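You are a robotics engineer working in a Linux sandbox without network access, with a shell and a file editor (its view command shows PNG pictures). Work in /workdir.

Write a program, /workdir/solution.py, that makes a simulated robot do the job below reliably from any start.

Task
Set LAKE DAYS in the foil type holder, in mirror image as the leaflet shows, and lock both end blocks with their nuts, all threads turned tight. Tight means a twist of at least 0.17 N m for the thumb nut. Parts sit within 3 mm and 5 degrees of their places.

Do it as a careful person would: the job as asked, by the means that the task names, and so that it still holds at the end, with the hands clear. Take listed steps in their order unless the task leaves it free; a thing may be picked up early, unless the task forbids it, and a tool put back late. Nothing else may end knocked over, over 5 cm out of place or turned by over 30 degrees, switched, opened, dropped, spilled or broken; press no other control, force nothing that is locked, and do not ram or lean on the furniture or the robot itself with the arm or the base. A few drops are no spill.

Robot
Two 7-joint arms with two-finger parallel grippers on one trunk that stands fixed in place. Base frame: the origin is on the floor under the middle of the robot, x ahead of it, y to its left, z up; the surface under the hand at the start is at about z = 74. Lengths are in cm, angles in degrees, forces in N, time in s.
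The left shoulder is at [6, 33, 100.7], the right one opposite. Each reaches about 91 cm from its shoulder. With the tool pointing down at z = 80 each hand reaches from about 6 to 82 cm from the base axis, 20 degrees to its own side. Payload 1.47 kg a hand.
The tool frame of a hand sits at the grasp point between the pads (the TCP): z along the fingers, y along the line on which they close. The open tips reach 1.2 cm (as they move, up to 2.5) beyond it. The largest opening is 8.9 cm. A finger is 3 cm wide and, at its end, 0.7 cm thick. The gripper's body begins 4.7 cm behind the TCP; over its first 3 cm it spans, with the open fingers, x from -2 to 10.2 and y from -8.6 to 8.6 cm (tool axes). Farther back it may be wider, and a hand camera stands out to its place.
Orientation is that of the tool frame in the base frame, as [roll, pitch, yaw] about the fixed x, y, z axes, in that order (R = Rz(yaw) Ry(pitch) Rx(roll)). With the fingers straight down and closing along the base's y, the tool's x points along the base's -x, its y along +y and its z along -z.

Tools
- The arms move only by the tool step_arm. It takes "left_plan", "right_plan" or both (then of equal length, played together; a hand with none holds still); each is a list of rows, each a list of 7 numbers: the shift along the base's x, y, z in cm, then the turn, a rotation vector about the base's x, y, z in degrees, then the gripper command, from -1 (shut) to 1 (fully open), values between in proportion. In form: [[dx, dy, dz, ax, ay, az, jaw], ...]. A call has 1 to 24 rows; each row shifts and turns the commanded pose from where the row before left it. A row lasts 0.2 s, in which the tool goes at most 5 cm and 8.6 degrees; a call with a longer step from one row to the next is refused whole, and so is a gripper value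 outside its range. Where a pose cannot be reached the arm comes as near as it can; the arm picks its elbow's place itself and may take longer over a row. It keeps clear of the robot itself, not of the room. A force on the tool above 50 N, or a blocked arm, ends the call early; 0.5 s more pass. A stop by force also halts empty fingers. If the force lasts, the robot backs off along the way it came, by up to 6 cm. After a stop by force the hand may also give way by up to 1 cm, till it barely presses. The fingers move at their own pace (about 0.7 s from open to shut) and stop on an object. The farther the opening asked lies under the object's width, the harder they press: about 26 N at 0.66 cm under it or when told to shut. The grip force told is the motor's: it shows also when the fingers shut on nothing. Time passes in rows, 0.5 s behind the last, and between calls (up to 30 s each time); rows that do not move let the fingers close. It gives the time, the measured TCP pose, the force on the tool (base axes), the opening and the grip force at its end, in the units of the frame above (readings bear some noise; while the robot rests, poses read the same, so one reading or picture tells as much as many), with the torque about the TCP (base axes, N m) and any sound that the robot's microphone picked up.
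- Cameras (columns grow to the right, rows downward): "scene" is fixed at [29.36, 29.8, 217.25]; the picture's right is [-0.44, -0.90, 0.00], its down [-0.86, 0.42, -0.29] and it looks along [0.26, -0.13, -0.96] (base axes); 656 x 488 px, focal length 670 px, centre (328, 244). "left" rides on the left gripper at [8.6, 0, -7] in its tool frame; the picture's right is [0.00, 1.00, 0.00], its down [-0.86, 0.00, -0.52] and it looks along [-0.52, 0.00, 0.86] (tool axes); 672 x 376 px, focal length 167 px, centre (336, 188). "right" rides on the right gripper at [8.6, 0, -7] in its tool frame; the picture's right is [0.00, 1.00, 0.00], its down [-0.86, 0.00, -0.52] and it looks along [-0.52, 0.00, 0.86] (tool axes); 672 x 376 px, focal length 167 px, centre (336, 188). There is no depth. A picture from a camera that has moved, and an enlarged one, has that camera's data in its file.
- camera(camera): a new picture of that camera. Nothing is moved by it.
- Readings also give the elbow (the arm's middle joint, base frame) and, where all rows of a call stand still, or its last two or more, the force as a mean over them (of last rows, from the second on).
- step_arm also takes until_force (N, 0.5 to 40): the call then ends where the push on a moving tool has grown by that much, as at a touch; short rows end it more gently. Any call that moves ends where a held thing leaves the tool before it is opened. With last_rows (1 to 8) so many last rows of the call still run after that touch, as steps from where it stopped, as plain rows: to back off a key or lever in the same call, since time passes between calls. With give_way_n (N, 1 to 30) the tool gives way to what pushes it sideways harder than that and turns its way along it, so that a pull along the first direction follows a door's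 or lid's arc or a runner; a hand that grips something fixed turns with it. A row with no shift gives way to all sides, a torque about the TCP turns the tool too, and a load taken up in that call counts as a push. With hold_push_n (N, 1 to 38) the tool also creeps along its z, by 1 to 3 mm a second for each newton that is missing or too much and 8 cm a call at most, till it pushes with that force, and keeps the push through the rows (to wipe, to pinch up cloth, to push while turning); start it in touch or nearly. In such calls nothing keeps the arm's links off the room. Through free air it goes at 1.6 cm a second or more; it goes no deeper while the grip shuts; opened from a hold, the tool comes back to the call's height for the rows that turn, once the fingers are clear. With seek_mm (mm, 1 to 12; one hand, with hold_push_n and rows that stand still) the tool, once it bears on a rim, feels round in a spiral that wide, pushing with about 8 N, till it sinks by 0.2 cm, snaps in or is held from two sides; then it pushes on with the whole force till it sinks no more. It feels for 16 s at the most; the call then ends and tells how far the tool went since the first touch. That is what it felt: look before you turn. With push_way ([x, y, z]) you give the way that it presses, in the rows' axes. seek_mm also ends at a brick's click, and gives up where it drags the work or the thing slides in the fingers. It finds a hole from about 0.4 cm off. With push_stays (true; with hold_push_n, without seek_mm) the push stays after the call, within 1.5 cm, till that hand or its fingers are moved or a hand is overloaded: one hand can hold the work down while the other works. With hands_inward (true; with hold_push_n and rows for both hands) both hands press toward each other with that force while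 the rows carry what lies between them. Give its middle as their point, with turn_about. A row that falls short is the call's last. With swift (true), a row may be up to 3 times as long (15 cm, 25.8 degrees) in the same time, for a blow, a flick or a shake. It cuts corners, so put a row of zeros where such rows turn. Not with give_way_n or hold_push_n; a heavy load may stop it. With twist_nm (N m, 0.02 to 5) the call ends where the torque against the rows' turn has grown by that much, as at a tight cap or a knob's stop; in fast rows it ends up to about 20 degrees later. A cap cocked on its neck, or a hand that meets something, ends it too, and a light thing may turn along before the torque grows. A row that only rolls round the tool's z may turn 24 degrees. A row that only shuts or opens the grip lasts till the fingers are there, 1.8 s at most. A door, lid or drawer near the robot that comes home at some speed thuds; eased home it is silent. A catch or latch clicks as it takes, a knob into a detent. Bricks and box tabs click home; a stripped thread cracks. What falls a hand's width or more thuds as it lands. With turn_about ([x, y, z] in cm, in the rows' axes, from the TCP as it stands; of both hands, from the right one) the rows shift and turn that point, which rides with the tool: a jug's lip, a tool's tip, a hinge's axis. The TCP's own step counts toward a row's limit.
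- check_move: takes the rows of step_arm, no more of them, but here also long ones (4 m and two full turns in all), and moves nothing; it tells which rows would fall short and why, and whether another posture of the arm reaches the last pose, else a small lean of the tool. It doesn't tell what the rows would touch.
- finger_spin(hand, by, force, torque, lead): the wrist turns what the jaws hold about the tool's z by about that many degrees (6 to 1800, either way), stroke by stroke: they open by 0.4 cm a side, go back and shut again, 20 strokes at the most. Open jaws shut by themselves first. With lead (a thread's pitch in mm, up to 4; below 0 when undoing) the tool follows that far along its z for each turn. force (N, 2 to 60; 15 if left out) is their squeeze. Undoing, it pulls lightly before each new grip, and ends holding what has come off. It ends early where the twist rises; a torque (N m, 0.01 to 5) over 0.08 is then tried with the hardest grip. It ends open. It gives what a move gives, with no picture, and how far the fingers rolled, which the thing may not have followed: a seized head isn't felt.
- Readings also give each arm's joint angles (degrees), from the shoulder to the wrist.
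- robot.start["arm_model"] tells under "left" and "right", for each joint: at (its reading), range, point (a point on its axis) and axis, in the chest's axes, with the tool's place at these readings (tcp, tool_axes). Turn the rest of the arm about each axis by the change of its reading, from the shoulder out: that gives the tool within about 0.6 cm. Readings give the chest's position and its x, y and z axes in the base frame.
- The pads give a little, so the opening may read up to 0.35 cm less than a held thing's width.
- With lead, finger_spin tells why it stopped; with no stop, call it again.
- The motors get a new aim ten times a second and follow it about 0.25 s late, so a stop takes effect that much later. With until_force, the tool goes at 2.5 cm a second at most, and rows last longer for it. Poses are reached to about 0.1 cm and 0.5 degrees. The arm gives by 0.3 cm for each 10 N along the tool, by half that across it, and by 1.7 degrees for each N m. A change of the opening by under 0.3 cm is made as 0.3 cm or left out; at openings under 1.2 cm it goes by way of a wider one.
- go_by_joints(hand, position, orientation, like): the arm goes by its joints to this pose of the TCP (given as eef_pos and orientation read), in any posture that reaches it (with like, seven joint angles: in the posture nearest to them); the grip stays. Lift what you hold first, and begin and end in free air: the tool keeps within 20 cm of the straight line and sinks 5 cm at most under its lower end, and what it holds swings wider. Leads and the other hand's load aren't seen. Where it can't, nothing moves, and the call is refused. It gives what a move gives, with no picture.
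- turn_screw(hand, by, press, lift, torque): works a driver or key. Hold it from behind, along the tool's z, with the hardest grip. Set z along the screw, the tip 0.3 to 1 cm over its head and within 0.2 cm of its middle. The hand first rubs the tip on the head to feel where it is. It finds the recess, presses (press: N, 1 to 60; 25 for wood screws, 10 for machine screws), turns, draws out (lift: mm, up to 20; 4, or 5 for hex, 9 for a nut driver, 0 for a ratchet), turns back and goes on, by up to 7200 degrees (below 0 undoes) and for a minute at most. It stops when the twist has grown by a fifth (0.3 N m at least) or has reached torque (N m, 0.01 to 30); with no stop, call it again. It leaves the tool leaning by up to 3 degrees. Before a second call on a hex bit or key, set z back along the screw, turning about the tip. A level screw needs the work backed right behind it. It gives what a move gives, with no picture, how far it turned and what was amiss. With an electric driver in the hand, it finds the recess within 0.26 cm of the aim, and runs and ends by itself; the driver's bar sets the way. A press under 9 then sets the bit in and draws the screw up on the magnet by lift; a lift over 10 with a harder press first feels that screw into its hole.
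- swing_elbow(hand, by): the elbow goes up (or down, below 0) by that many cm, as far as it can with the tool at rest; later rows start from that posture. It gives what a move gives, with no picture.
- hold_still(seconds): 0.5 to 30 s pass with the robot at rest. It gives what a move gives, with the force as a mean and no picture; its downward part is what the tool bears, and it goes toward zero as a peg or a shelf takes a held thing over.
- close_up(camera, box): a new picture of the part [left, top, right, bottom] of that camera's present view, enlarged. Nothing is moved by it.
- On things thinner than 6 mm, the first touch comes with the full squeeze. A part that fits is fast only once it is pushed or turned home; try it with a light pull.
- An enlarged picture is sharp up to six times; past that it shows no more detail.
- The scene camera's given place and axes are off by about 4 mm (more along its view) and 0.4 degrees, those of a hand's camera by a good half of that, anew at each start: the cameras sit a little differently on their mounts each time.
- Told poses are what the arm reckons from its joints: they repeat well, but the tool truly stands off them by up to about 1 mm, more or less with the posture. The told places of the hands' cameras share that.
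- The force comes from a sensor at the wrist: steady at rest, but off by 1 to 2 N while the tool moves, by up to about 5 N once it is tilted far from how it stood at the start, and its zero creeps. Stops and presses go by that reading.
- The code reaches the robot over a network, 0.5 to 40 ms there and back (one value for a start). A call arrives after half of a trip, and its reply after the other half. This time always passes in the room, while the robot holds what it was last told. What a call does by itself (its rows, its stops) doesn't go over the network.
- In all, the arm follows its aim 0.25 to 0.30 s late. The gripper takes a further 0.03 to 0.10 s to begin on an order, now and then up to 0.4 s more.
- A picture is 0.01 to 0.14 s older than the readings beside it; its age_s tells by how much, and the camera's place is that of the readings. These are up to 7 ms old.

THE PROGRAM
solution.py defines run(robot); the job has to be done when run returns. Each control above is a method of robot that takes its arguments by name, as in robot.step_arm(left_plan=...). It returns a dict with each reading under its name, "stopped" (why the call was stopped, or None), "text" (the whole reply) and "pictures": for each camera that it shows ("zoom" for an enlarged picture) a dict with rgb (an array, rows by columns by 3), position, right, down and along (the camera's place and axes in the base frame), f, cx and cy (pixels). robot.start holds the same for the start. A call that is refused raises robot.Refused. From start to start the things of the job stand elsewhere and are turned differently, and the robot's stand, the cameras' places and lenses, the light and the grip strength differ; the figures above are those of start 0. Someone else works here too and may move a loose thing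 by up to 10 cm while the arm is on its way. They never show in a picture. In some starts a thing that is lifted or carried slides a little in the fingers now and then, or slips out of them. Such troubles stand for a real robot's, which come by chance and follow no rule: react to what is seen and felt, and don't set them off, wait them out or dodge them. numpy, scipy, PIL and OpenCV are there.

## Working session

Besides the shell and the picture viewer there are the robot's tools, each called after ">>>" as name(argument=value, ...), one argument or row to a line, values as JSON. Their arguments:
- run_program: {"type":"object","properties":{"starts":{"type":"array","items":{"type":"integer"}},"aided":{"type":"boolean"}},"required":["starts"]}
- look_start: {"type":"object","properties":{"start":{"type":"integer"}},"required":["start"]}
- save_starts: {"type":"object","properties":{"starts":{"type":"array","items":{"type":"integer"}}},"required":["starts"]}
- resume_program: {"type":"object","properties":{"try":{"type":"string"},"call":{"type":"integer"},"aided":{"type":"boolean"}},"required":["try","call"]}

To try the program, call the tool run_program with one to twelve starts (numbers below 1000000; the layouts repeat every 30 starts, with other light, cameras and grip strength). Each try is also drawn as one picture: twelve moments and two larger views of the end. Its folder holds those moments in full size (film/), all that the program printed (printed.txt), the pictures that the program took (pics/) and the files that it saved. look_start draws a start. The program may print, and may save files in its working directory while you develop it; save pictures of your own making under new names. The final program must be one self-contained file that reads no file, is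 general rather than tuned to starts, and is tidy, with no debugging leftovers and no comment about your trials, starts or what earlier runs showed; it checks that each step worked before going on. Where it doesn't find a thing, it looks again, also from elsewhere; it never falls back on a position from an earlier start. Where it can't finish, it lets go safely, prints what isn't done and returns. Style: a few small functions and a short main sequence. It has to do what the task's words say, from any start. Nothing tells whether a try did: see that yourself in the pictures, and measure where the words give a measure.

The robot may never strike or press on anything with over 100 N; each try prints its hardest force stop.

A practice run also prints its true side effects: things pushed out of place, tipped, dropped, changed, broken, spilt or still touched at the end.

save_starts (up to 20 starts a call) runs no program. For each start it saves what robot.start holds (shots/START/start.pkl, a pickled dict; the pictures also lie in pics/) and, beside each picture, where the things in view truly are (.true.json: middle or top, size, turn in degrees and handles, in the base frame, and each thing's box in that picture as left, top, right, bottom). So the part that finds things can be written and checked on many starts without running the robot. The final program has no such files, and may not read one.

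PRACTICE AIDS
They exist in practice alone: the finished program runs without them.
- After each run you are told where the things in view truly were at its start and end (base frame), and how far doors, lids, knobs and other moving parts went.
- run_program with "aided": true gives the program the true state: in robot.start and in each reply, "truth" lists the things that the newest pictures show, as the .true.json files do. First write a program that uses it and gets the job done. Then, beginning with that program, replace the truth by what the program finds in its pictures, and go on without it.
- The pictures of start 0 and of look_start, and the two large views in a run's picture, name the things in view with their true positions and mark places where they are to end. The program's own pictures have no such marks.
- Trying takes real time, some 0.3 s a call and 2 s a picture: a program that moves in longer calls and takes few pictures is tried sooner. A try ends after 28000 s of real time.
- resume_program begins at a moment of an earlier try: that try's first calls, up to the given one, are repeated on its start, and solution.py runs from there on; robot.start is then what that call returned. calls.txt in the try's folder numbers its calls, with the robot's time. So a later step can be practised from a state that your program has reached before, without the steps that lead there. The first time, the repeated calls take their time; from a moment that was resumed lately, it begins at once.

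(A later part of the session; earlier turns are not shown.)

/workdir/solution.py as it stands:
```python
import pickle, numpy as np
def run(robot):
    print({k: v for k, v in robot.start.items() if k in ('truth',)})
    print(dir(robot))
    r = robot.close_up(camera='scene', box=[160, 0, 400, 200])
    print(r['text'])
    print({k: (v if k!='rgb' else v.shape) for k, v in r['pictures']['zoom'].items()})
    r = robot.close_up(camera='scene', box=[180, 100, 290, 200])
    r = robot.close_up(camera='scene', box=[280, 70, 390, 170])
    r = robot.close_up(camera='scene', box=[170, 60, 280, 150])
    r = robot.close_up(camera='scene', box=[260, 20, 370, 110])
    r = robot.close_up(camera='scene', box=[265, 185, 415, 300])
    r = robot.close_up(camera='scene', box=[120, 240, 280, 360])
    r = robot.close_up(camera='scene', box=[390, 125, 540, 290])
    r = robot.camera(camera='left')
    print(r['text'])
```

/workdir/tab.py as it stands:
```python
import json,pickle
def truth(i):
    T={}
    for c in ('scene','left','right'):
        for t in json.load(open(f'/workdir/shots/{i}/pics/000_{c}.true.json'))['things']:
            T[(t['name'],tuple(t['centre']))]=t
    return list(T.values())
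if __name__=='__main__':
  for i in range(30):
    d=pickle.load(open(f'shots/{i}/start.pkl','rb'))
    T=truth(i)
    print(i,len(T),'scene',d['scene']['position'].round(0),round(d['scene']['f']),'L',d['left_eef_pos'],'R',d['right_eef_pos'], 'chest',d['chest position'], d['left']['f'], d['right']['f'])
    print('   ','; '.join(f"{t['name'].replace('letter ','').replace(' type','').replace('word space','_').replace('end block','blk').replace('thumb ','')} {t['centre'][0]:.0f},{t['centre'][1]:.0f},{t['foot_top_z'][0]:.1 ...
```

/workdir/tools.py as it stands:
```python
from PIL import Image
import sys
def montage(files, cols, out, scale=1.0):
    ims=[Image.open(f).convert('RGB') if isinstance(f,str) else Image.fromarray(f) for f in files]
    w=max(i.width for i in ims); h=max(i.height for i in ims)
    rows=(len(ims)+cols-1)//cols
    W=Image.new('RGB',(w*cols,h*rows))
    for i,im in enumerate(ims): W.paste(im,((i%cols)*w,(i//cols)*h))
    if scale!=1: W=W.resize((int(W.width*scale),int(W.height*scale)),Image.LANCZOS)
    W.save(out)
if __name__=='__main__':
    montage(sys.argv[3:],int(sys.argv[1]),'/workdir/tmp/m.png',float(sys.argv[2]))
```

```bash
cd /workdir; sed -i "s/d\['scene'\]/d['pictures']['scene']/g; s/d\['left'\]/d['pictures']['left']/; s/d\['right'\]/d['pictures']['right']/" tab.py; python3 tab.py
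```

```text
0 16 scene [ 29.  30. 217.] 670 L [41.17, 31.91, 109.01] R [38.87, -4.81, 105.34] chest [-0.01, 0.03, 100.71] 167.1 167.1
    l 72,54,74.0 y59 TILT90; a 52,-18,74.0 y-114; k 62,44,75.6 y-56; e 65,-34,75.2 y23; _ 51,-10,74.0 y-69; d 82,19,75.2 y-165; a 73,27,75.2 y84; y 58,2,75.2 y-118; s 69,-15,75.6 y152; blk 78,-23,76.0 y-90; blk 78,43,76.0 y-90; nut 58,-7,75.2 y-168; nut 82,50,75.2 y-95; n 61,36,75.6 y-90; r 61,-25,75.6 y-90; f 67,30,75.6 y-90
1 16 scene [ 33. -14. 182.] 526 L [43.57, 33.95, 104.1] R [38.97, -3.63, 104.87] chest [-0.01, -0.0, 100.69] 167.1 167.1
    l 70,43,75.2 y-110; a 52,-10,74.0 y-38; k 76,30,75.2 y135; e 55,-22,75.2 y60; _ 81,-33,75.2 y-65; d 83,38,75.2 y-66; a 55,43,75.2 y170; y 52,-0,74.0 y156 TILT90; s 65,-38,75.2 y1; blk 78,-28,76.0 y-90; blk 78,38,76.0 y-90; nut 58,5,75.2 y-10; nut 60,44,75.2 y-112; n 61,31,75.6 y-90; f 67,25,75.6 y-90; type holder 70,4,75.2 y-90
2 16 scene [ 40. -22. 180.] 532 L [42.17, 19.13, 108.0] R [42.6, -18.06, 103.89] chest [0.01, -0.01, 100.71] 167.1 167.1
    l 77,30,75.2 y-52; a 47,-21,74.0 y69 TILT29; k 50,26,75.2 y-175; e 68,-27,75.2 y-61; _ 52,-12,75.2 y-58; d 63,23,75.6 y158; a 68,40,74.0 y-93 TILT90; y 78,-38,75.2 y142; s 54,-20,75.2 y-84; blk 72,-38,76.0 y-90; blk 72,28,76.0 y-90; nut 48,-32,74.0 y-91 TILT45; nut 49,18,75.2 y141; n 56,21,75.6 y-90; type holder 65,-6,75.2 y-90; r 56,-40,75.6 y-90
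3 16 scene [ 24. -41. 216.] 663 L [40.79, 21.87, 103.15] R [36.76, -13.43, 109.7] chest [0.01, 0.01, 100.71] 167.1 167.1
    l 78,29,75.2 y-30; a 46,-35,74.0 y47 TILT90; k 73,40,74.0 y-179 TILT90; e 50,-16,75.2 y88; _ 61,-31,75.6 y-17; d 51,4,75.2 y-115; a 58,33,75.2 y0; y 55,-46,75.2 y-114; s 68,-27,75.2 y-37; blk 72,-38,76.0 y-90; blk 72,28,76.0 y-90; nut 63,-49,75.2 y21; nut 48,16,74.0 y16; n 56,21,75.6 y-90; f 62,15,75.6 y-90; type holder 65,-6,75.2 y-90
4 16 scene [ 30.  74. 169.] 635 L [33.9, 61.75, 101.36] R [44.12, -13.94, 105.07] chest [0.01, -0.01, 100.71] 167.1 167.1
    l 68,27,75.2 y-105; a 47,-19,74.0 y-32; k 76,40,75.2 y5; e 54,-17,75.2 y68; _ 54,-25,75.6 y-9; d 77,34,75.2 y31; a 64,26,75.6 y32; y 47,-27,74.0 y-87 TILT90; s 76,-40,75.2 y-167; blk 72,-33,76.0 y-90; blk 72,33,76.0 y-90; nut 67,-44,75.2 y-124; nut 77,18,75.2 y-16; type holder 65,-2,75.2 y-90; r 56,-35,75.6 y-90; blue job board 76,-2,74.0 y-90
5 16 scene [ 41. -12. 182.] 452 L [37.34, 11.79, 107.46] R [41.73, -20.1, 102.6] chest [-0.0, 0.01, 100.7] 167.1 167.1
    l 56,27,75.6 y61; a 75,-32,75.2 y-75; k 51,33,75.2 y68; e 51,-16,75.2 y-123; _ 59,-27,75.6 y-21; d 52,1,75.2 y43; a 46,6,74.0 y128; y 60,-46,75.2 y-107; s 47,-36,74.0 y135; blk 72,-38,76.0 y-90; blk 72,28,76.0 y-90; nut 54,-45,75.2 y-21; nut 77,-1,75.2 y83; type holder 65,-6,75.2 y-90; r 56,-40,75.6 y-90; n 56,21,75.6 y-90
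6 16 scene [ 15. -49. 174.] 593 L [38.54, 25.7, 107.21] R [39.2, -55.4, 109.76] chest [0.0, -0.02, 100.68] 167.1 167.1
    l 69,45,75.2 y-91; a 62,-36,75.2 y149; k 52,43,75.2 y12; e 76,-27,75.2 y39; _ 72,-36,75.2 y-35; d 46,32,74.0 y94; a 70,26,75.2 y10; y 46,-25,74.0 y147; s 68,-28,75.2 y159; blk 72,-28,76.0 y-90; blk 72,38,76.0 y-90; nut 44,6,74.0 y126; nut 59,44,75.2 y-120; n 56,31,75.6 y-90; f 62,25,75.6 y-90; type holder 65,4,75.2 y-90
7 16 scene [ 22.  23. 211.] 670 L [43.58, 15.54, 104.67] R [42.76, -24.6, 104.7] chest [-0.02, -0.0, 100.7] 167.1 167.1
    l 57,34,74.0 y-118 TILT90; a 46,-18,74.0 y85 TILT90; k 61,16,75.6 y-50; e 70,-38,75.2 y11; _ 50,-38,75.2 y164; d 70,6,75.2 y-98; a 76,10,75.2 y120; y 60,-37,75.6 y-169; s 77,-32,75.2 y-60; blk 72,-43,76.0 y-90; blk 72,23,76.0 y-90; nut 41,-22,74.0 y-114; nut 67,30,75.2 y-5; n 56,16,75.6 y-90; f 62,10,75.6 y-90; type holder 65,-12,75.2 y-90
8 16 scene [ 39.   3. 186.] 542 L [40.91, 21.64, 105.55] R [43.71, -15.09, 105.42] chest [-0.01, 0.01, 100.7] 167.1 167.1
    l 64,39,75.2 y-120; a 48,-27,73.9 y128 TILT28; k 68,24,75.2 y59; e 65,-25,75.6 y143; _ 52,-5,75.2 y-165; d 51,37,75.2 y-144; a 49,27,75.2 y-81; y 68,-42,75.2 y-31; s 75,-41,75.2 y-176; blk 72,-33,76.0 y-90; blk 72,33,76.0 y-90; nut 48,-16,73.7 y32 TILT45; nut 72,40,75.2 y70; n 56,26,75.6 y-90; f 62,20,75.6 y-90; type holder 65,-2,75.2 y-90
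9 16 scene [ 34. -39. 187.] 541 L [40.79, 21.81, 104.7] R [35.5, -60.12, 107.59] chest [-0.01, -0.0, 100.7] 167.1 167.1
    l 77,3,75.2 y81; a 47,-24,74.0 y-6; k 50,3,75.2 y-109; e 58,-27,75.6 y-143; _ 76,-15,75.2 y43; d 46,20,74.0 y125 TILT90; a 61,38,75.2 y159; y 68,-24,75.2 y140; s 50,-30,75.2 y-87; blk 72,-33,76.0 y-90; blk 72,33,76.0 y-90; nut 62,-44,75.2 y-46; nut 76,23,75.2 y-155; n 56,26,75.6 y-90; f 62,20,75.6 y-90; type holder 65,-2,75.2 y-90
10 16 scene [ 38.  -3. 185.] 513 L [42.26, 18.83, 106.17] R [41.48, -20.48, 104.89] chest [-0.02, -0.02, 100.69] 167.1 167.1
    l 53,10,75.2 y173; a 47,-13,74.0 y169 TILT90; k 69,41,75.2 y97; e 66,-44,75.2 y-158; _ 53,-14,75.2 y-29; d 72,22,75.2 y115; a 56,40,75.2 y-48; y 50,-18,75.2 y-98; s 60,-41,75.2 y76; blk 72,-33,76.0 y-90; blk 72,33,76.0 y-90; nut 50,-2,75.2 y66; nut 47,14,73.5 y-90 TILT90; n 56,26,75.6 y-90; r 56,-35,75.6 y-90; f 62,20,75.6 y-90
11 16 scene [ 41.  -5. 197.] 648 L [43.47, 15.75, 106.58] R [44.03, -67.93, 100.62] chest [0.01, 0.0, 100.69] 167.1 167.1
    l 52,28,74.0 y-87 TILT90; a 51,11,74.0 y-7 TILT90; k 58,38,75.2 y103; e 65,-43,75.2 y-24; _ 75,-22,75.2 y104; d 71,44,74.0 y174 TILT90; a 58,21,75.6 y-180; y 68,-31,75.6 y20; s 69,-36,75.6 y66; blk 78,-33,76.0 y-90; blk 78,33,76.0 y-90; nut 54,-6,75.2 y172; nut 73,31,75.2 y-6; n 61,26,75.6 y-90; f 67,20,75.6 y-90; type holder 70,-2,75.2 y-90
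12 16 scene [ 24. -19. 187.] 670 L [42.76, 17.91, 107.91] R [33.69, -61.93, 102.73] chest [0.0, 0.01, 100.71] 167.1 167.1
    l 53,1,75.2 y-52; a 54,-9,75.2 y83; k 70,22,75.2 y39; e 74,-28,75.2 y-178; _ 78,-32,75.2 y-34; d 47,15,74.0 y-82; a 58,22,75.6 y107; y 49,-16,75.2 y124; s 75,-42,75.2 y-109; blk 72,-33,76.0 y-90; blk 72,33,76.0 y-90; nut 74,-21,75.2 y-80; nut 41,20,74.0 y-10; n 56,26,75.6 y-90; f 62,20,75.6 y-90; type holder 65,-2,75.2 y-90
13 16 scene [ 34. -31. 186.] 570 L [55.71, 31.89, 101.39] R [39.76, -54.52, 103.97] chest [0.01, -0.01, 100.71] 167.1 167.1
    l 65,45,75.2 y-135; a 78,-16,75.2 y94; k 76,44,75.2 y36; e 70,-36,75.2 y-32; _ 71,-22,75.2 y-128; d 52,42,75.2 y30; a 57,43,75.2 y64; y 64,-23,75.6 y-113; s 46,-7,74.0 y-180 TILT90; blk 72,-28,76.0 y-90; blk 72,38,76.0 y-90; nut 77,-3,75.2 y-174; nut 70,46,75.2 y-122; n 56,31,75.6 y-90; f 62,25,75.6 y-90; type holder 65,4,75.2 y-90
14 16 scene [ 27.  22. 190.] 670 L [40.19, 22.85, 110.27] R [47.71, -63.42, 105.33] chest [0.02, -0.01, 100.71] 167.1 167.1
    l 70,21,75.2 y10; a 58,-20,75.6 y150; k 59,49,74.0 y102 TILT90; e 53,-12,75.2 y86; _ 46,1,74.0 y47; d 62,33,75.6 y89; a 73,32,75.2 y-161; y 69,-15,75.2 y124; s 60,-31,75.6 y-89; blk 72,-28,76.0 y-90; blk 72,38,76.0 y-90; nut 78,7,75.2 y-152; nut 68,32,75.2 y-70; n 56,31,75.6 y-90; f 62,25,75.6 y-90; type holder 65,4,75.2 y-90
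15 16 scene [ 28. -26. 194.] 591 L [46.51, 64.92, 102.63] R [51.98, -31.17, 101.96] chest [0.0, -0.01, 100.71] 167.1 167.1
    l 75,8,75.2 y82; a 75,-49,75.2 y-54; k 65,27,75.2 y176; e 50,-28,75.2 y62; _ 69,-30,75.2 y-107; d 52,1,75.2 y-133; a 52,28,75.2 y-68; y 54,-50,75.2 y1 TILT19; s 68,-49,75.2 y61; blk 72,-43,76.0 y-90; blk 72,23,76.0 y-90; nut 78,-42,75.2 y-4; nut 76,15,75.2 y40; r 56,-45,75.6 y-90; type holder 65,-12,75.2 y-90; blue job board 76,-12,74.0 y-90
16 16 scene [ 35.   8. 183.] 670 L [36.97, 12.83, 108.66] R [51.77, -32.34, 103.53] chest [0.01, 0.01, 100.7] 167.1 167.1
    l 54,29,75.2 y-93; a 77,-15,75.2 y-123; k 78,-2,75.2 y-169; e 61,-53,75.2 y-173; _ 76,-29,75.2 y44; d 50,8,75.2 y22; a 50,21,75.2 y158; y 71,-53,75.2 y-118; s 54,-35,75.6 y167; blk 72,-43,76.0 y-90; blk 72,23,76.0 y-90; nut 70,-37,75.2 y-176; nut 77,24,75.2 y112; r 56,-45,75.6 y-90; type holder 65,-12,75.2 y-90; n 56,16,75.6 y-90
17 16 scene [ 45. -39. 179.] 478 L [43.36, 16.15, 106.32] R [43.84, -14.91, 104.73] chest [-0.0, -0.0, 100.69] 167.1 167.1
    l 77,34,75.2 y104; a 56,-9,75.2 y-68; k 63,28,75.6 y-52; e 83,-42,75.2 y57; _ 52,-31,74.0 y4 TILT90; d 57,5,75.2 y-29; a 59,35,75.2 y125; y 73,-46,75.2 y177; s 50,-17,74.0 y-95 TILT90; blk 78,-38,76.0 y-90; blk 78,28,76.0 y-90; nut 80,-24,75.2 y-105; nut 54,24,75.2 y48; n 61,21,75.6 y-90; type holder 70,-6,75.2 y-90; f 67,15,75.6 y-90
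18 16 scene [  3.  -4. 210.] 670 L [48.14, 35.8, 103.4] R [38.69, -6.12, 107.89] chest [0.01, 0.0, 100.72] 167.1 167.1
    l 66,44,75.2 y37; a 72,-14,75.2 y97; k 47,30,74.0 y27; e 46,-30,74.0 y110 TILT90; _ 50,-9,75.2 y77; d 75,29,75.2 y-61; a 46,35,74.0 y91 TILT90; y 61,-32,75.6 y-120; s 49,-0,75.2 y121; blk 72,-28,76.0 y-90; blk 72,38,76.0 y-90; nut 68,-25,75.2 y149; nut 60,48,73.9 y166 TILT37; n 56,31,75.6 y-90; f 62,25,75.6 y-90; type holder 65,4,75.2 y-90
19 15 scene [ 35.  -6. 196.] 634 L [34.56, 61.03, 104.3] R [43.69, -15.36, 106.61] chest [-0.01, -0.0, 100.7] 167.1 167.1
    l 60,24,75.6 y-166; a 48,-13,74.0 y5; k 71,26,75.2 y-139; e 56,-42,75.2 y93; _ 47,-36,74.0 y177 TILT180; d 61,40,75.2 y2; a 46,25,74.0 y55 TILT90; y 53,-16,75.2 y168; s 59,-21,75.6 y57; blk 72,-33,76.0 y-90; blk 72,33,76.0 y-90; nut 77,-42,75.2 y-66; nut 68,39,75.2 y88; type holder 65,-2,75.2 y-90; r 56,-35,75.6 y-90
20 16 scene [ 17. -37. 213.] 670 L [41.02, 21.42, 109.24] R [36.32, -14.62, 109.08] chest [-0.02, 0.02, 100.7] 167.1 167.1
    l 65,39,74.0 y23 TILT90; a 55,-47,75.2 y108; k 56,35,75.2 y-109; e 52,-10,75.2 y140; _ 74,-46,75.2 y-138; d 65,21,75.6 y98; a 68,14,75.2 y157; y 53,-15,75.2 y26; s 46,-23,74.0 y-102; blk 72,-38,76.0 y-90; blk 72,28,76.0 y-90; nut 52,-22,75.2 y58; nut 34,20,74.0 y51; n 56,21,75.6 y-90; f 62,15,75.6 y-90; type holder 65,-6,75.2 y-90
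21 16 scene [ 21. -79. 123.] 615 L [40.08, 23.1, 107.75] R [44.52, -12.52, 104.68] chest [0.0, 0.01, 100.71] 167.1 167.1
    l 54,39,75.2 y18; a 53,-12,75.2 y70; k 67,41,75.2 y83; e 46,-24,74.0 y-29; _ 50,-35,75.2 y-89; d 69,38,75.2 y177; a 69,27,75.2 y180; y 62,-34,75.6 y48; s 47,-10,74.0 y-89; blk 72,-33,76.0 y-90; blk 72,33,76.0 y-90; nut 50,-1,75.2 y150; nut 50,23,75.2 y12; type holder 65,-2,75.2 y-90; n 56,26,75.6 y-90; r 56,-35,75.6 y-90
22 16 scene [ 34. -14. 192.] 527 L [45.91, 5.97, 97.31] R [30.23, -64.9, 107.67] chest [0.01, -0.01, 100.7] 167.1 167.1
    l 56,8,75.6 y-4; a 46,-41,74.0 y-1; k 47,22,73.9 y-64 TILT38; e 50,-45,75.2 y-114; _ 73,-30,75.2 y171; d 78,10,75.2 y122; a 54,31,75.2 y137; y 72,-36,75.2 y117; s 61,-54,75.2 y-164; blk 72,-43,76.0 y-90; blk 72,23,76.0 y-90; nut 72,-53,75.2 y-16; nut 49,1,75.2 y152; n 56,16,75.6 y-90; f 62,10,75.6 y-90; type holder 65,-12,75.2 y-90
23 16 scene [ 37.   5. 183.] 670 L [36.28, 14.79, 108.53] R [42.31, -18.78, 108.3] chest [-0.0, 0.01, 100.69] 167.1 167.1
    l 74,20,75.2 y130; a 72,-23,75.2 y116; k 62,40,75.2 y-76; e 55,-23,75.6 y-81; _ 59,-27,75.6 y-118; d 57,18,75.6 y144; a 50,20,75.2 y-68 TILT20; y 77,-22,75.2 y-16; s 50,-10,75.2 y-72; blk 72,-33,76.0 y-90; blk 72,33,76.0 y-90; nut 77,10,75.2 y173; nut 77,15,75.2 y96; r 56,-35,75.6 y-90; n 56,26,75.6 y-90; type holder 65,-2,75.2 y-90
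24 16 scene [  5.  57. 188.] 668 L [42.79, 17.59, 105.48] R [52.14, -22.25, 100.01] chest [0.0, 0.02, 100.69] 167.1 167.1
    l 77,29,75.2 y-120; a 62,-42,75.2 y-132; k 47,35,73.9 y64 TILT38; e 61,-37,75.6 y45; _ 78,-33,75.2 y-16; d 62,25,75.6 y174; a 73,17,75.2 y-119; y 47,-29,74.0 y126 TILT90; s 59,-28,75.6 y149; blk 72,-33,76.0 y-90; blk 72,33,76.0 y-90; nut 76,-18,75.2 y44; nut 71,25,75.2 y-147; r 56,-35,75.6 y-90; n 56,26,75.6 y-90; type holder 65,-2,75.2 y-90
25 16 scene [ 41. -23. 182.] 474 L [41.11, 21.31, 107.39] R [44.18, -13.96, 102.37] chest [-0.0, -0.01, 100.69] 167.1 167.1
    l 46,26,74.0 y81 TILT90; a 57,-29,75.6 y134; k 49,21,75.2 y106; e 49,-29,75.2 y104; _ 53,-4,75.2 y105; d 46,15,74.0 y-106 TILT90; a 77,30,75.2 y45; y 58,-22,75.6 y-159; s 78,-21,75.2 y-127; blk 72,-33,76.0 y-90; blk 72,33,76.0 y-90; nut 61,-43,75.2 y-15; nut 51,8,75.2 y-177; type holder 65,-2,75.2 y-90; n 56,26,75.6 y-90; r 56,-35,75.6 y-90
26 16 scene [ 39.   6. 187.] 584 L [39.29, 24.54, 109.55] R [50.44, -5.61, 103.15] chest [-0.0, -0.01, 100.7] 167.1 167.1
    l 72,48,74.0 y-60 TILT90; a 50,-22,75.2 y-153; k 62,33,75.6 y79; e 68,-25,75.2 y122; _ 78,-26,75.2 y-167; d 50,20,75.2 y-161; a 50,40,75.2 y-134; y 52,-4,75.2 y91; s 56,-37,75.2 y-57; blk 72,-28,76.0 y-90; blk 72,38,76.0 y-90; nut 63,-36,75.2 y16; nut 66,43,75.2 y-156; type holder 65,4,75.2 y-90; r 56,-30,75.6 y-90; n 56,31,75.6 y-90
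27 16 scene [ 45.  12. 184.] 514 L [39.9, 23.37, 107.71] R [43.62, -15.38, 104.19] chest [0.0, -0.0, 100.69] 167.1 167.1
    l 54,38,75.2 y102; a 61,-26,75.6 y-71; k 73,29,75.2 y-107; e 76,-38,75.2 y102; _ 51,-23,74.0 y-86; d 52,4,73.9 y131 TILT26; a 52,30,74.0 y-113; y 58,-9,75.2 y52; s 74,-31,75.2 y154 TILT90; blk 78,-28,76.0 y-90; blk 78,38,76.0 y-90; nut 73,-14,75.2 y6; nut 54,10,75.2 y106; r 61,-30,75.6 y-90; n 61,31,75.6 y-90; type holder 70,4,75.2 y-90
28 15 scene [ 40.   5. 199.] 628 L [33.18, 62.39, 108.34] R [42.83, -17.51, 107.46] chest [-0.0, -0.01, 100.7] 167.1 167.1
    l 78,34,75.2 y36; a 61,-27,75.6 y92; k 66,33,75.2 y60; e 51,-11,74.0 y-77; _ 55,-31,75.2 y154; d 80,21,75.2 y133; a 72,39,74.0 y-19 TILT90; y 58,-6,75.2 y-7; s 70,-47,75.2 y50; blk 78,-38,76.0 y-90; blk 78,28,76.0 y-90; nut 56,-11,75.2 y119; nut 74,16,75.2 y28; type holder 70,-6,75.2 y-90; r 61,-40,75.6 y-90
29 16 scene [ 12.  58. 178.] 656 L [46.73, 64.76, 100.19] R [45.04, -24.94, 102.18] chest [-0.01, 0.01, 100.71] 167.1 167.1
    l 74,34,74.0 y-6 TILT90; a 53,-32,75.6 y-2; k 51,-11,75.2 y-26; e 47,-42,74.0 y129; _ 69,-28,75.2 y-164; d 72,8,75.2 y69; a 49,8,75.2 y-38; y 63,-53,75.2 y-144; s 78,-38,75.2 y110; blk 72,-43,76.0 y-90; blk 72,23,76.0 y-90; nut 77,-44,75.2 y-128; nut 68,23,75.2 y156; type holder 65,-12,75.2 y-90; r 56,-45,75.6 y-90; blue job board 76,-12,74.0 y-90
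```

```bash
cd /workdir; pip list 2>/dev/null | head -40; fc-list | head; which gcc g++ cc; cat > lib0.py <<'EOF'
import numpy as np, time, pickle
from scipy.spatial.transform import Rotation as Rot
def pose(r,h):
    return np.array(r[h+'_eef_pos']), Rot.from_euler('xyz', r[h+'_orientation'], degrees=True).as_matrix()
def down(yaw, lean=0):
    """tool pointing down, tool x at azimuth yaw, leaned about tool y"""
    return Rot.from_euler('z',yaw,degrees=True).as_matrix()@np.diag([1.,-1,-1])@Rot.from_euler('y',lean,degrees=True).as_matrix()
class Bot:
    def __init__(s,robot):
        s.robot=robot; s.r=robot.start; s.jaw={'left':1,'right':1}
    def go(s,h,p,R=None,jaw=None,v=4.5,w=8.0,**kw):
        p0,R0=pose(s.r,h)
        if R is None: R=R0
        if jaw is not None: s.jaw[h]=jaw
        d=np.array(p,float)-p0; a=Rot.from_matrix(R@R0.T).as_rotvec(degrees=True)
        n=max(1,int(np.ceil(max(np.linalg.norm(d)/v,np.linalg.norm(a)/w))))
        rows=[[*(d/n),*(a/n),s.jaw[h]]]*n
        rows=[[float(x) for x in r] for r in rows]
        for i in range(0,n,24):
            t=time.time()
            s.r=s.robot.step_arm(**{h+'_plan':rows[i:i+24]},**kw)
            print('step',h,n,'rt %.2f'%(time.time()-t),'clock',s.r['clock'],s.r[h+'_eef_pos'],s.r[h+'_orientation'],s.r[h+'_joint angles'],'F',s.r[h+'_ft_force'],'gap',s.r[h+'_finger_gap'],s.r['stopped'])
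            if s.r['stopped']: break
        return s.r
    def zoom(s,cam,p,z):
        pic=s.robot.camera(camera=cam)['pictures'][cam]
        d=np.array(p)-pic['position']; u=pic['cx']+pic['f']*d@pic['right']/(d@pic['along']); v=pic['cy']+pic['f']*d@pic['down']/(d@pic['along'])
        H,W=pic['rgb'].shape[:2]
        t=time.time()
        r=s.robot.close_up(camera=cam,box=[int(u-W/z/2),int(v-H/z/2),int(u+W/z/2),int(v+H/z/2)])
        print('zoom rt %.2f'%(time.time()-t),r['text'],r['pictures']['zoom']['f'],r['pictures']['zoom']['cx'],r['pictures']['zoom']['cy'],[int(u-W/z/2),int(v-H/z/2),int(u+W/z/2),int(v+H/z/2)])
        return r['pictures']['zoom']
EOF
cat lib0.py > solution.py; cat >> solution.py <<'EOF'
def run(robot):
    b=Bot(robot)
    r=b.go('right',[62,-4,92],down(180))
    print(r['text']); print(r.keys(), r['pictures'].keys(), type(r['pictures']))
    b.zoom('right',[70,4,76.5],3)
    b.zoom('scene',[62,-4,95],5)
    r=b.go('right',[68,-6,84],down(90),jaw=-0.4)
    b.zoom('right',[70,-6,76.5],3)
    b.zoom('scene',[68,-6,88],5)
    r=b.go('right',[68,-6,84],down(90),jaw=-1)
    b.zoom('right',[70,-6,80],3)
    t=time.time()
    c=robot.check_move(right_plan=[[10,0,0,0,0,0,1],[0,0,0,0,0,180,1]])
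    print(time.time()-t,c)
EOF
```

```text
bash: fc-list: command not found
which: no gcc in (/usr/local/sbin:/usr/local/bin:/usr/sbin:/usr/bin:/sbin:/bin)
which: no g++ in (/usr/local/sbin:/usr/local/bin:/usr/sbin:/usr/bin:/sbin:/bin)
which: no cc in (/usr/local/sbin:/usr/local/bin:/usr/sbin:/usr/bin:/sbin:/bin)
```

>>> run_program(
  starts=[1],
)

```text
start 1: the program ran to its end; ended at 6 s after 14 calls; force stops 0; side effects: none; picture: runs/004_start1/film.png
truly, at the start (base frame, cm): letter l type middle [70.4, 43.4, 76.4], turned -110.0 degrees; letter a type middle [52.2, -9.6, 75.2], turned -38.0 degrees; letter k type middle [75.9, 30.0, 76.4], turned 135.0 degrees; letter e type middle [55.0, -22.2, 76.4], turned 60.0 degrees; word space middle [80.7, -33.4, 76.2], turned -65.0 degrees; letter d type middle [82.6, 38.0, 76.4], turned -66.0 degrees; letter a type middle [55.0, 43.1, 76.4], turned 170.0 degrees; letter y type middle [51.5, -0.4, 75.2], turned 156.0 degrees; letter s type middle [65.2, -37.6, 76.4], turned 1.0 degrees; end block middle [77.5, -28.4, 76.5], turned -90.0 degrees; end block middle [77.5, 37.6, 76.5], turned -90.0 degrees; thumb nut middle [58.4, 5.2, 75.8], turned -10.0 degrees; thumb nut middle [59.9, 44.0, 75.8], turned -112.0 degrees; letter n type middle [60.8, 31.0, 76.8], turned -90.0 degrees; letter f type middle [67.2, 25.2, 76.8], turned -90.0 degrees; type holder middle [70.1, 3.5, 77.0], turned -90.0 degrees
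truly, at the end (base frame, cm): letter l type middle [70.4, 43.4, 76.4], turned -110.0 degrees; letter a type middle [52.2, -9.6, 75.2], turned -38.0 degrees; letter k type middle [75.9, 30.0, 76.4], turned 135.0 degrees; letter e type middle [55.0, -22.2, 76.4], turned 60.0 degrees; word space middle [80.7, -33.4, 76.2], turned -65.0 degrees; letter d type middle [82.6, 38.0, 76.4], turned -66.0 degrees; letter a type middle [55.0, 43.1, 76.4], turned 170.0 degrees; letter y type middle [51.5, -0.4, 75.2], turned 156.0 degrees; letter s type middle [65.2, -37.6, 76.4], turned 1.0 degrees; end block middle [77.5, -28.4, 76.5], turned -90.0 degrees; end block middle [77.5, 37.6, 76.5], turned -90.0 degrees; thumb nut middle [58.4, 5.2, 75.8], turned -10.0 degrees; thumb nut middle [59.9, 44.0, 75.8], turned -112.0 degrees; type holder middle [70.1, 3.5, 77.0], turned -90.0 degrees; blue job board middle [80.5, 3.5, 75.0], turned -90.0 degrees; letter r type middle [60.8, -29.8, 76.8], turned -90.0 degrees
ientation: [-179.9, 0.1, -179.7]
left_ft_force: [-0.2, 0.1, 0.0]
left_torque: [-0.01, -0.03, -0.01]
left_finger_gap: 8.88
left_finger_force: 0.0
left_joint angles: [45.7, -26.9, -38.4, 124.3, -16.6, 77.8, -165.7]
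left_elbow: [1.6, 42.09, 128.69]
right_eef_pos: [62.04, -3.97, 92.06]
right_orientation: [179.9, -0.1, -179.9]
right_ft_force: [-0.3, 0.5, 0.9]
right_torque: [-0.04, -0.07, 0.0]
right_finger_gap: 8.88
right_finger_force: 0.1
right_joint angles: [27.6, 34.2, -0.3, 77.2, 0.3, 68.7, -152.9]
right_elbow: [24.49, -23.38, 122.01]
right joints allow a turn about the tool's z of: [350.0, -30.0]
chest position: [-0.02, 0.01, 100.69]
chest axes: [[1.0, 0.0, 0.0001], [0.0, 1.0, -0.0001], [-0.0001, 0.0001, 1.0]]
dict_keys(['stopped', 'text', 'clock', 'left_eef_pos', 'left_orientation', 'left_ft_force', 'left_torque', 'left_finger_gap', 'left_finger_force', 'left_joint angles', 'left_elbow', 'right_eef_pos', 'right_orientation', 'right_ft_force', 'right_torque', 'right_finger_gap', 'right_finger_force', 'right_joint angles', 'right_elbow', "right joints allow a turn about the tool's z of", 'chest position', 'chest axes', 'pictures']) dict_keys([]) <class 'dict'>
zoom rt 1.19 3.00 times; it has an f, cx and cy of its own 501.2 195.0 147.5 [271, 139, 495, 264]
zoom rt 1.40 4.98 times; it has an f, cx and cy of its own 2621.7 -3.1 54.8 [329, 233, 460, 331]
step right 12 rt 3.83 clock 4.9 [67.99, -6.03, 83.93] [-180.0, -0.2, 89.6] [32.8, 50.3, -15.7, 65.2, 13.4, 66.2, -72.5] F [-0.1, -0.2, 0.3] gap 2.64 None
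zoom rt 1.00 3.00 times; it has an f, cx and cy of its own 501.2 279.0 198.5 [243, 122, 467, 247]
zoom rt 1.17 4.98 times; it has an f, cx and cy of its own 2621.7 -122.7 74.7 [353, 229, 484, 327]
step right 1 rt 2.16 clock 6.2 [68.0, -5.99, 83.97] [-179.9, 0.5, 90.3] [33.0, 50.7, -15.8, 64.3, 12.7, 66.8, -72.6] F [-0.7, 0.1, -0.2] gap 0.0 None
zoom rt 0.89 3.00 times; it has an f, cx and cy of its own 501.2 267.0 135.5 [247, 143, 471, 268]
1.8043761253356934 {'stopped': None, 'text': 'right hand would fall short: row 1, 2 (row 1: the arm is stretched; short by 5.4 cm and 0.0 degrees; no clear posture reaches the last pose from here; it does with the tool turned by [0.0, -30.0, 0.0] degrees about the base axes)', 'right hand would fall short': 'row 1, 2 (row 1: the arm is stretched; short by 5.4 cm and 0.0 degrees; no clear posture reaches the last pose from here; it does with the tool turned by [0.0, -30.0, 0.0] degrees about the base axes)', 'pictures': {}}
```

```bash
cd /workdir; head -c 900 runs/004_start1/printed.txt; ls runs/004_start1/pics; grep -h "type holder" -o shots/1/pics/*.true.json; python3 -c "
from tab import truth
for i in (1,4):
  for t in truth(i):
    if 'holder' in t['name'] or 'board' in t['name']: print(t)
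"; python3 tools.py 2 1.3 runs/004_start1/pics/00{1_right,2_zoom,5_right,6_zoom,9_right}.png runs/004_start1/pics/010_zoom.png;cp tmp/m.png tmp/m1.png;  python3 tools.py 2 1.2 runs/004_start1/pics/00{4,8}_zoom.png
```

```text
step right 6 rt 2.33 clock 1.8 [62.04, -3.97, 92.06] [179.9, -0.1, -179.9] [27.6, 34.2, -0.3, 77.2, 0.3, 68.7, -152.9] F [-0.3, 0.5, 0.9] gap 8.88 None
clock: 1.8
left_eef_pos: [43.56, 33.95, 104.1]
left_orientation: [-179.9, 0.1, -179.7]
left_ft_force: [-0.2, 0.1, 0.0]
left_torque: [-0.01, -0.03, -0.01]
left_finger_gap: 8.88
left_finger_force: 0.0
left_joint angles: [45.7, -26.9, -38.4, 124.3, -16.6, 77.8, -165.7]
left_elbow: [1.6, 42.09, 128.69]
right_eef_pos: [62.04, -3.97, 92.06]
right_orientation: [179.9, -0.1, -179.9]
right_ft_force: [-0.3, 0.5, 0.9]
right_torque: [-0.04, -0.07, 0.0]
right_finger_gap: 8.88
right_finger_force: 0.1
right_joint angles: [27.6, 34.2, -0.3, 77.2, 0.3, 68.7, -152.9]
right_elbow: [24.49, -23.38, 122.01]
right joints allow a turn about the tool's z of: [350.0, -30.0]
chest position: [-0.02, 0.01, 100.69]
chest axes: [[1.0, 0.0, 0.0001], [0.0, 1.0, -0.0001],000_left.json
000_left.png
000_right.json
000_right.png
000_scene.json
000_scene.png
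002_right.json
002_right.png
003_zoom.json
003_zoom.png
004_scene.json
004_scene.png
005_zoom.json
005_zoom.png
007_right.json
007_right.png
008_zoom.json
008_zoom.png
009_scene.json
009_scene.png
010_zoom.json
010_zoom.png
012_right.json
012_right.png
013_zoom.json
013_zoom.png
type holder
type holder
type holder
{'name': 'type holder', 'centre': [70.1, 3.5, 77.0], 'size': [28.3, 17.3, 3.7], 'yaw': -90.0, 'tilt': 0, 'foot_top_z': [75.2, 78.9], 'box': [310, 215, 410, 259]}
{'name': 'type holder', 'centre': [65.2, -1.5, 77.0], 'size': [28.3, 17.3, 3.7], 'yaw': -90.0, 'tilt': 0, 'foot_top_z': [75.2, 78.9], 'box': [329, 184, 443, 237]}
{'name': 'blue job board', 'centre': [75.5, -1.5, 75.0], 'size': [86.0, 53.0, 2.0], 'yaw': -90.0, 'tilt': 0, 'foot_top_z': [74.0, 76.0], 'box': [205, 154, 574, 283]}Traceback (most recent call last):
  File "/workdir/tools.py", line 12, in <module>
    montage(sys.argv[3:],int(sys.argv[1]),'/workdir/tmp/m.png',float(sys.argv[2]))
    ~~~~~~~^^^^^^^^^^^^^^^^^^^^^^^^^^^^^^^^^^^^^^^^^^^^^^^^^^^^^^^^^^^^^^^^^^^^^^^
  File "/workdir/tools.py", line 4, in montage
    ims=[Image.open(f).convert('RGB') if isinstance(f,str) else Image.fromarray(f) for f in files]
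         ~~~~~~~~~~^^^
    fp = builtins.open(filename, "rb")
FileNotFoundError: [Errno 2] No such file or directory: 'runs/004_start1/pics/001_right.png'
Traceback (most recent call last):
  File "/workdir/tools.py", line 12, in <module>
    montage(sys.argv[3:],int(sys.argv[1]),'/workdir/tmp/m.png',float(sys.argv[2]))
    ~~~~~~~^^^^^^^^^^^^^^^^^^^^^^^^^^^^^^^^^^^^^^^^^^^^^^^^^^^^^^^^^^^^^^^^^^^^^^^
  File "/workdir/tools.py", line 4, in montage
    ims=[Image.open(f).convert('RGB') if isinstance(f,str) else Image.fromarray(f) for f in files]
         ~~~~~~~~~~^^^
FileNotFoundError: [Errno 2] No such file or directory: 'runs/004_start1/pics/004_zoom.png'
```

View /workdir/tmp/m1.png

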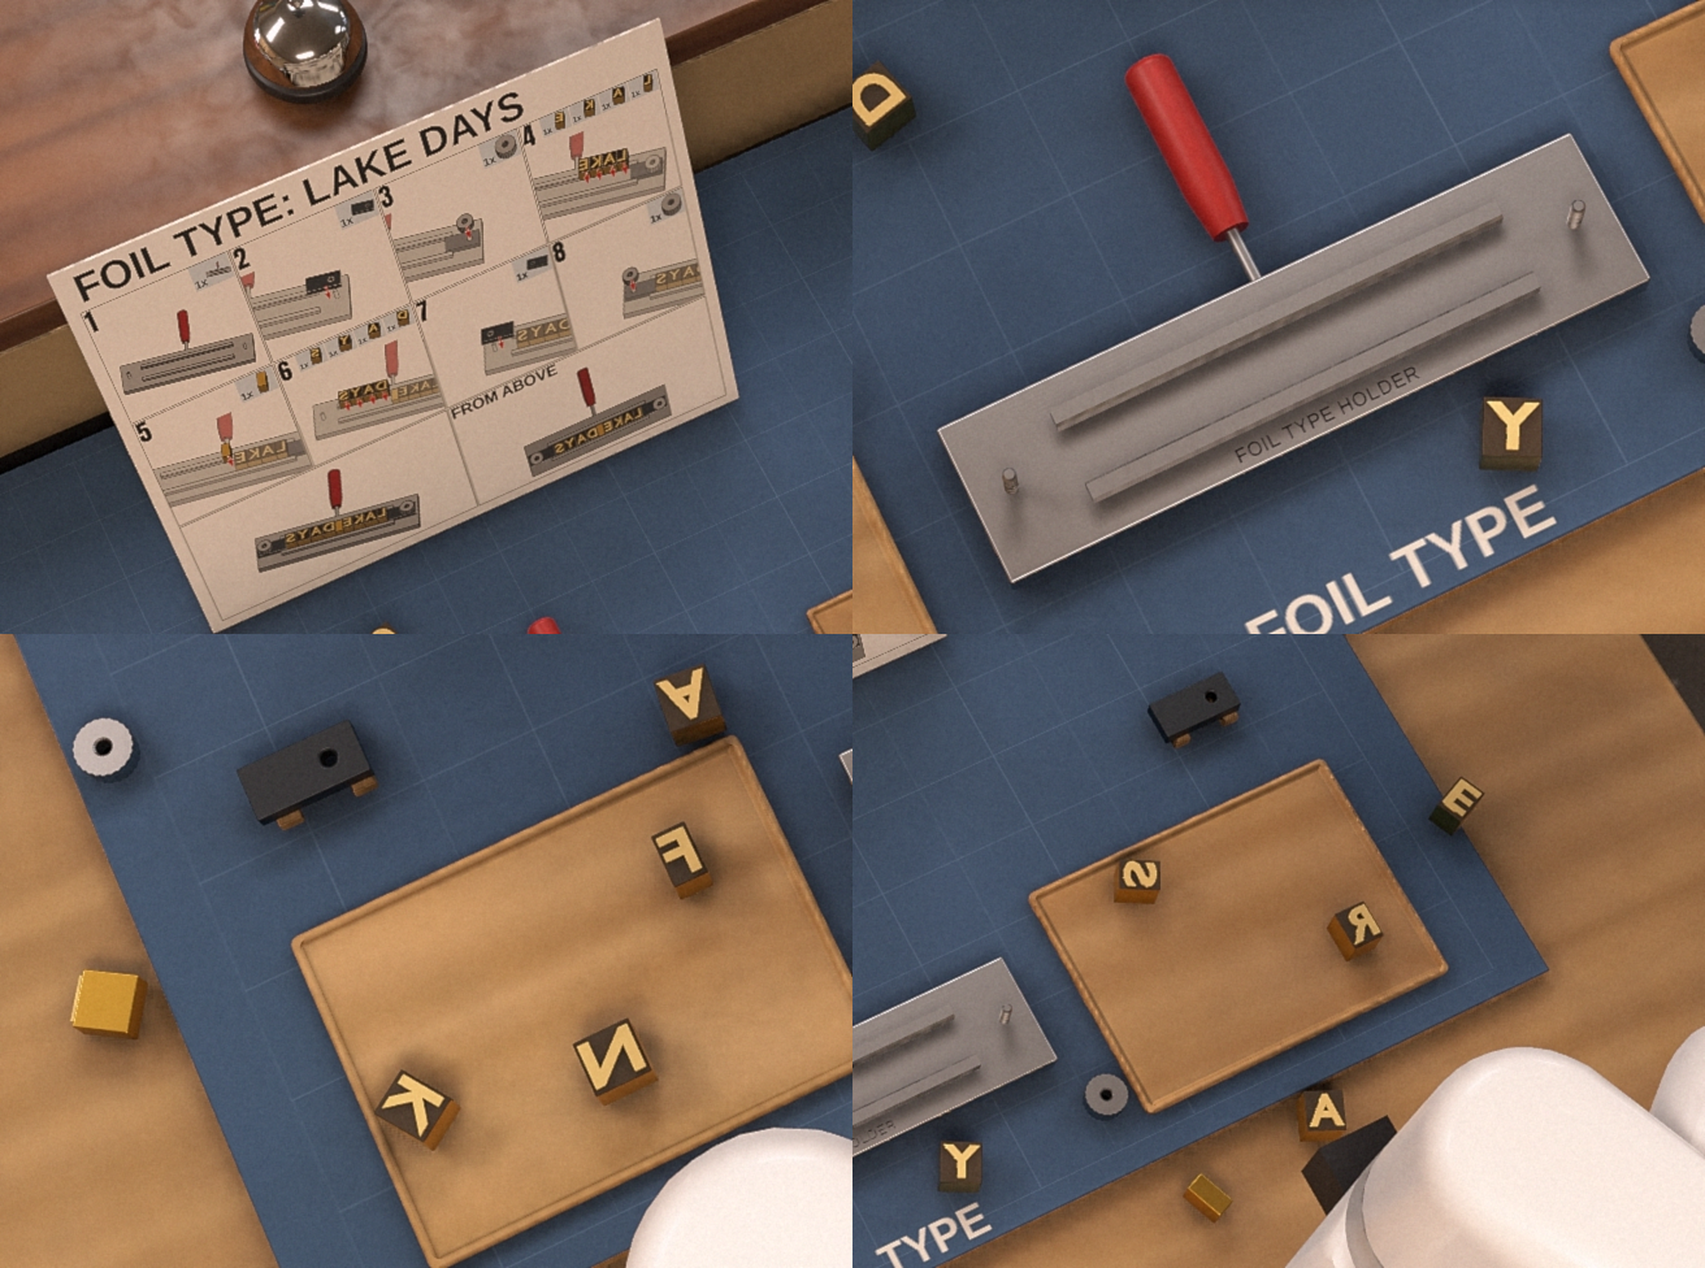

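View /workdir/tmp/m.png

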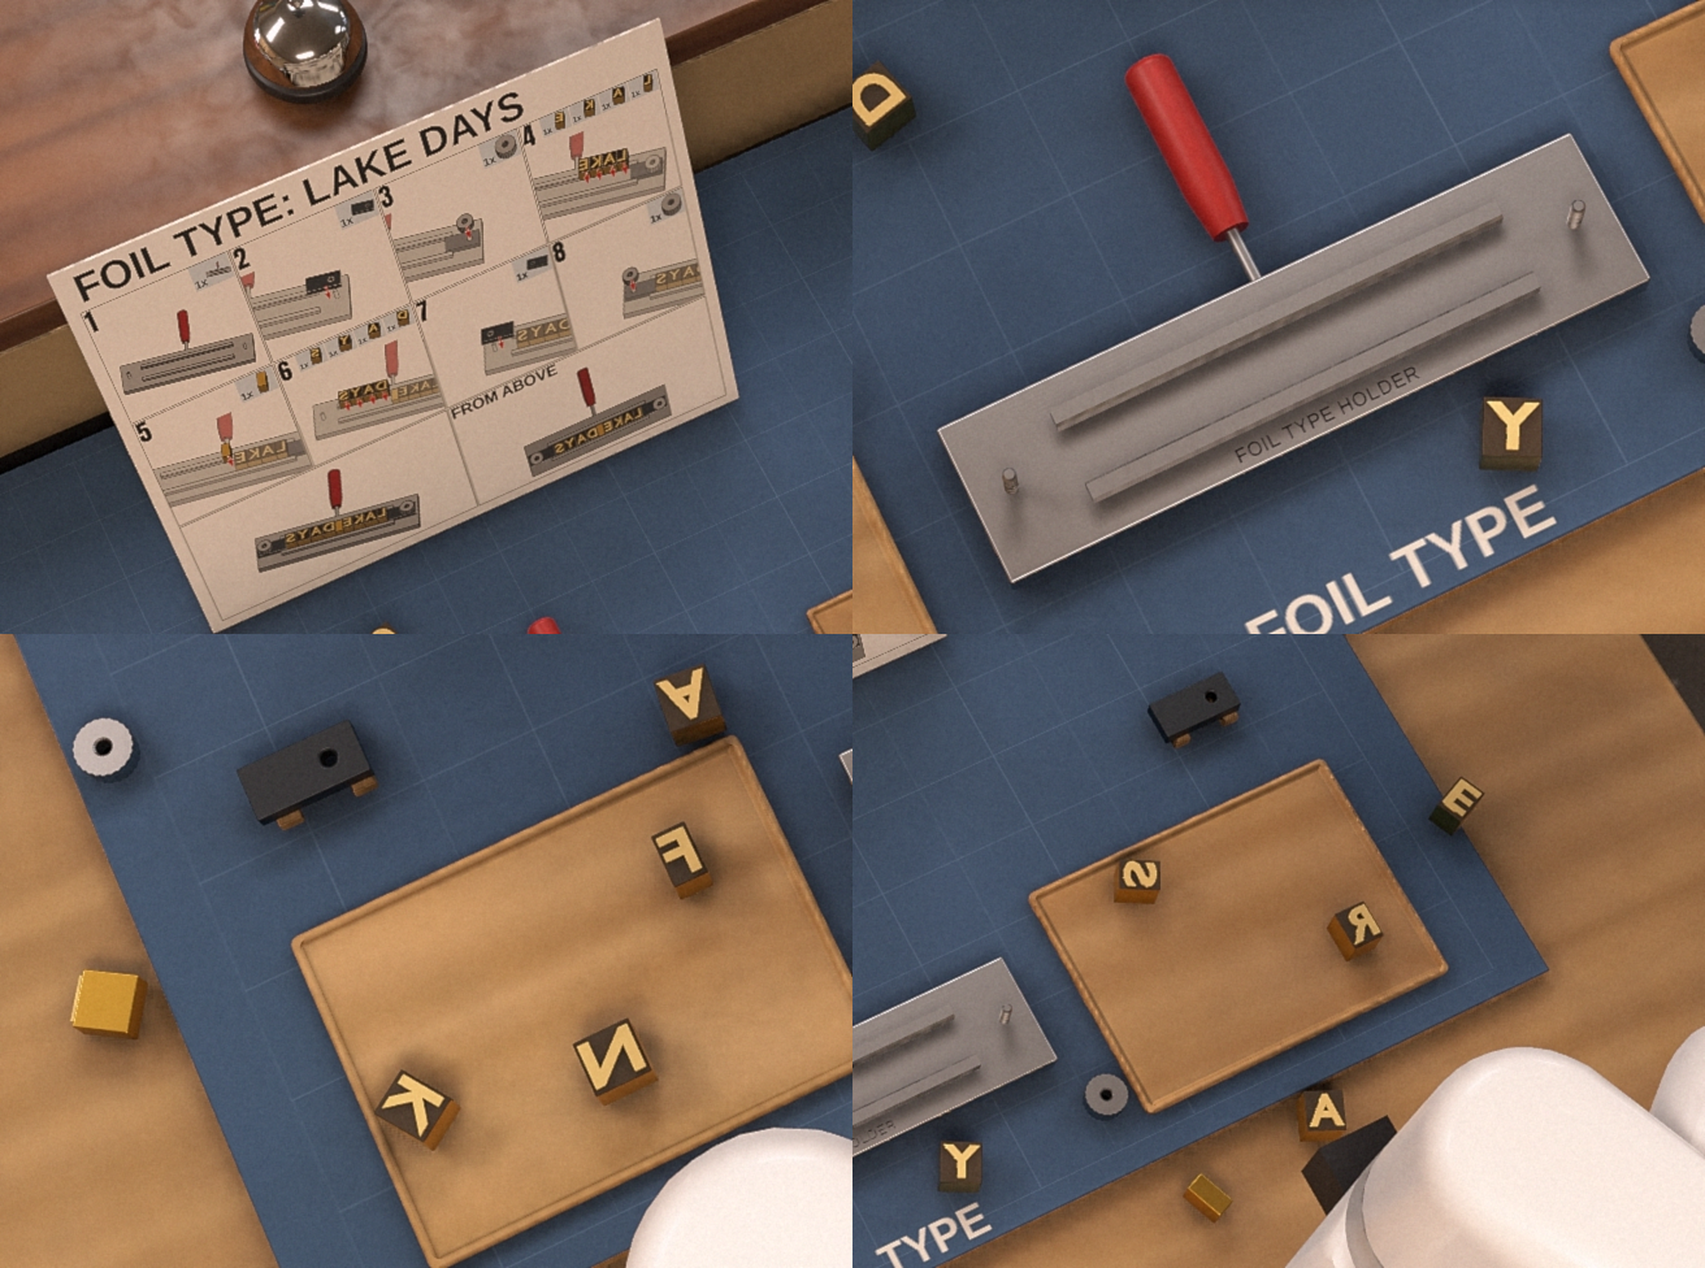

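```bash
cd /workdir; P=runs/004_start1/pics; python3 tools.py 2 1.0 $P/002_right.png $P/003_zoom.png $P/007_right.png $P/008_zoom.png $P/012_right.png $P/013_zoom.png $P/005_zoom.png $P/010_zoom.png
```

```text
(no output)
```

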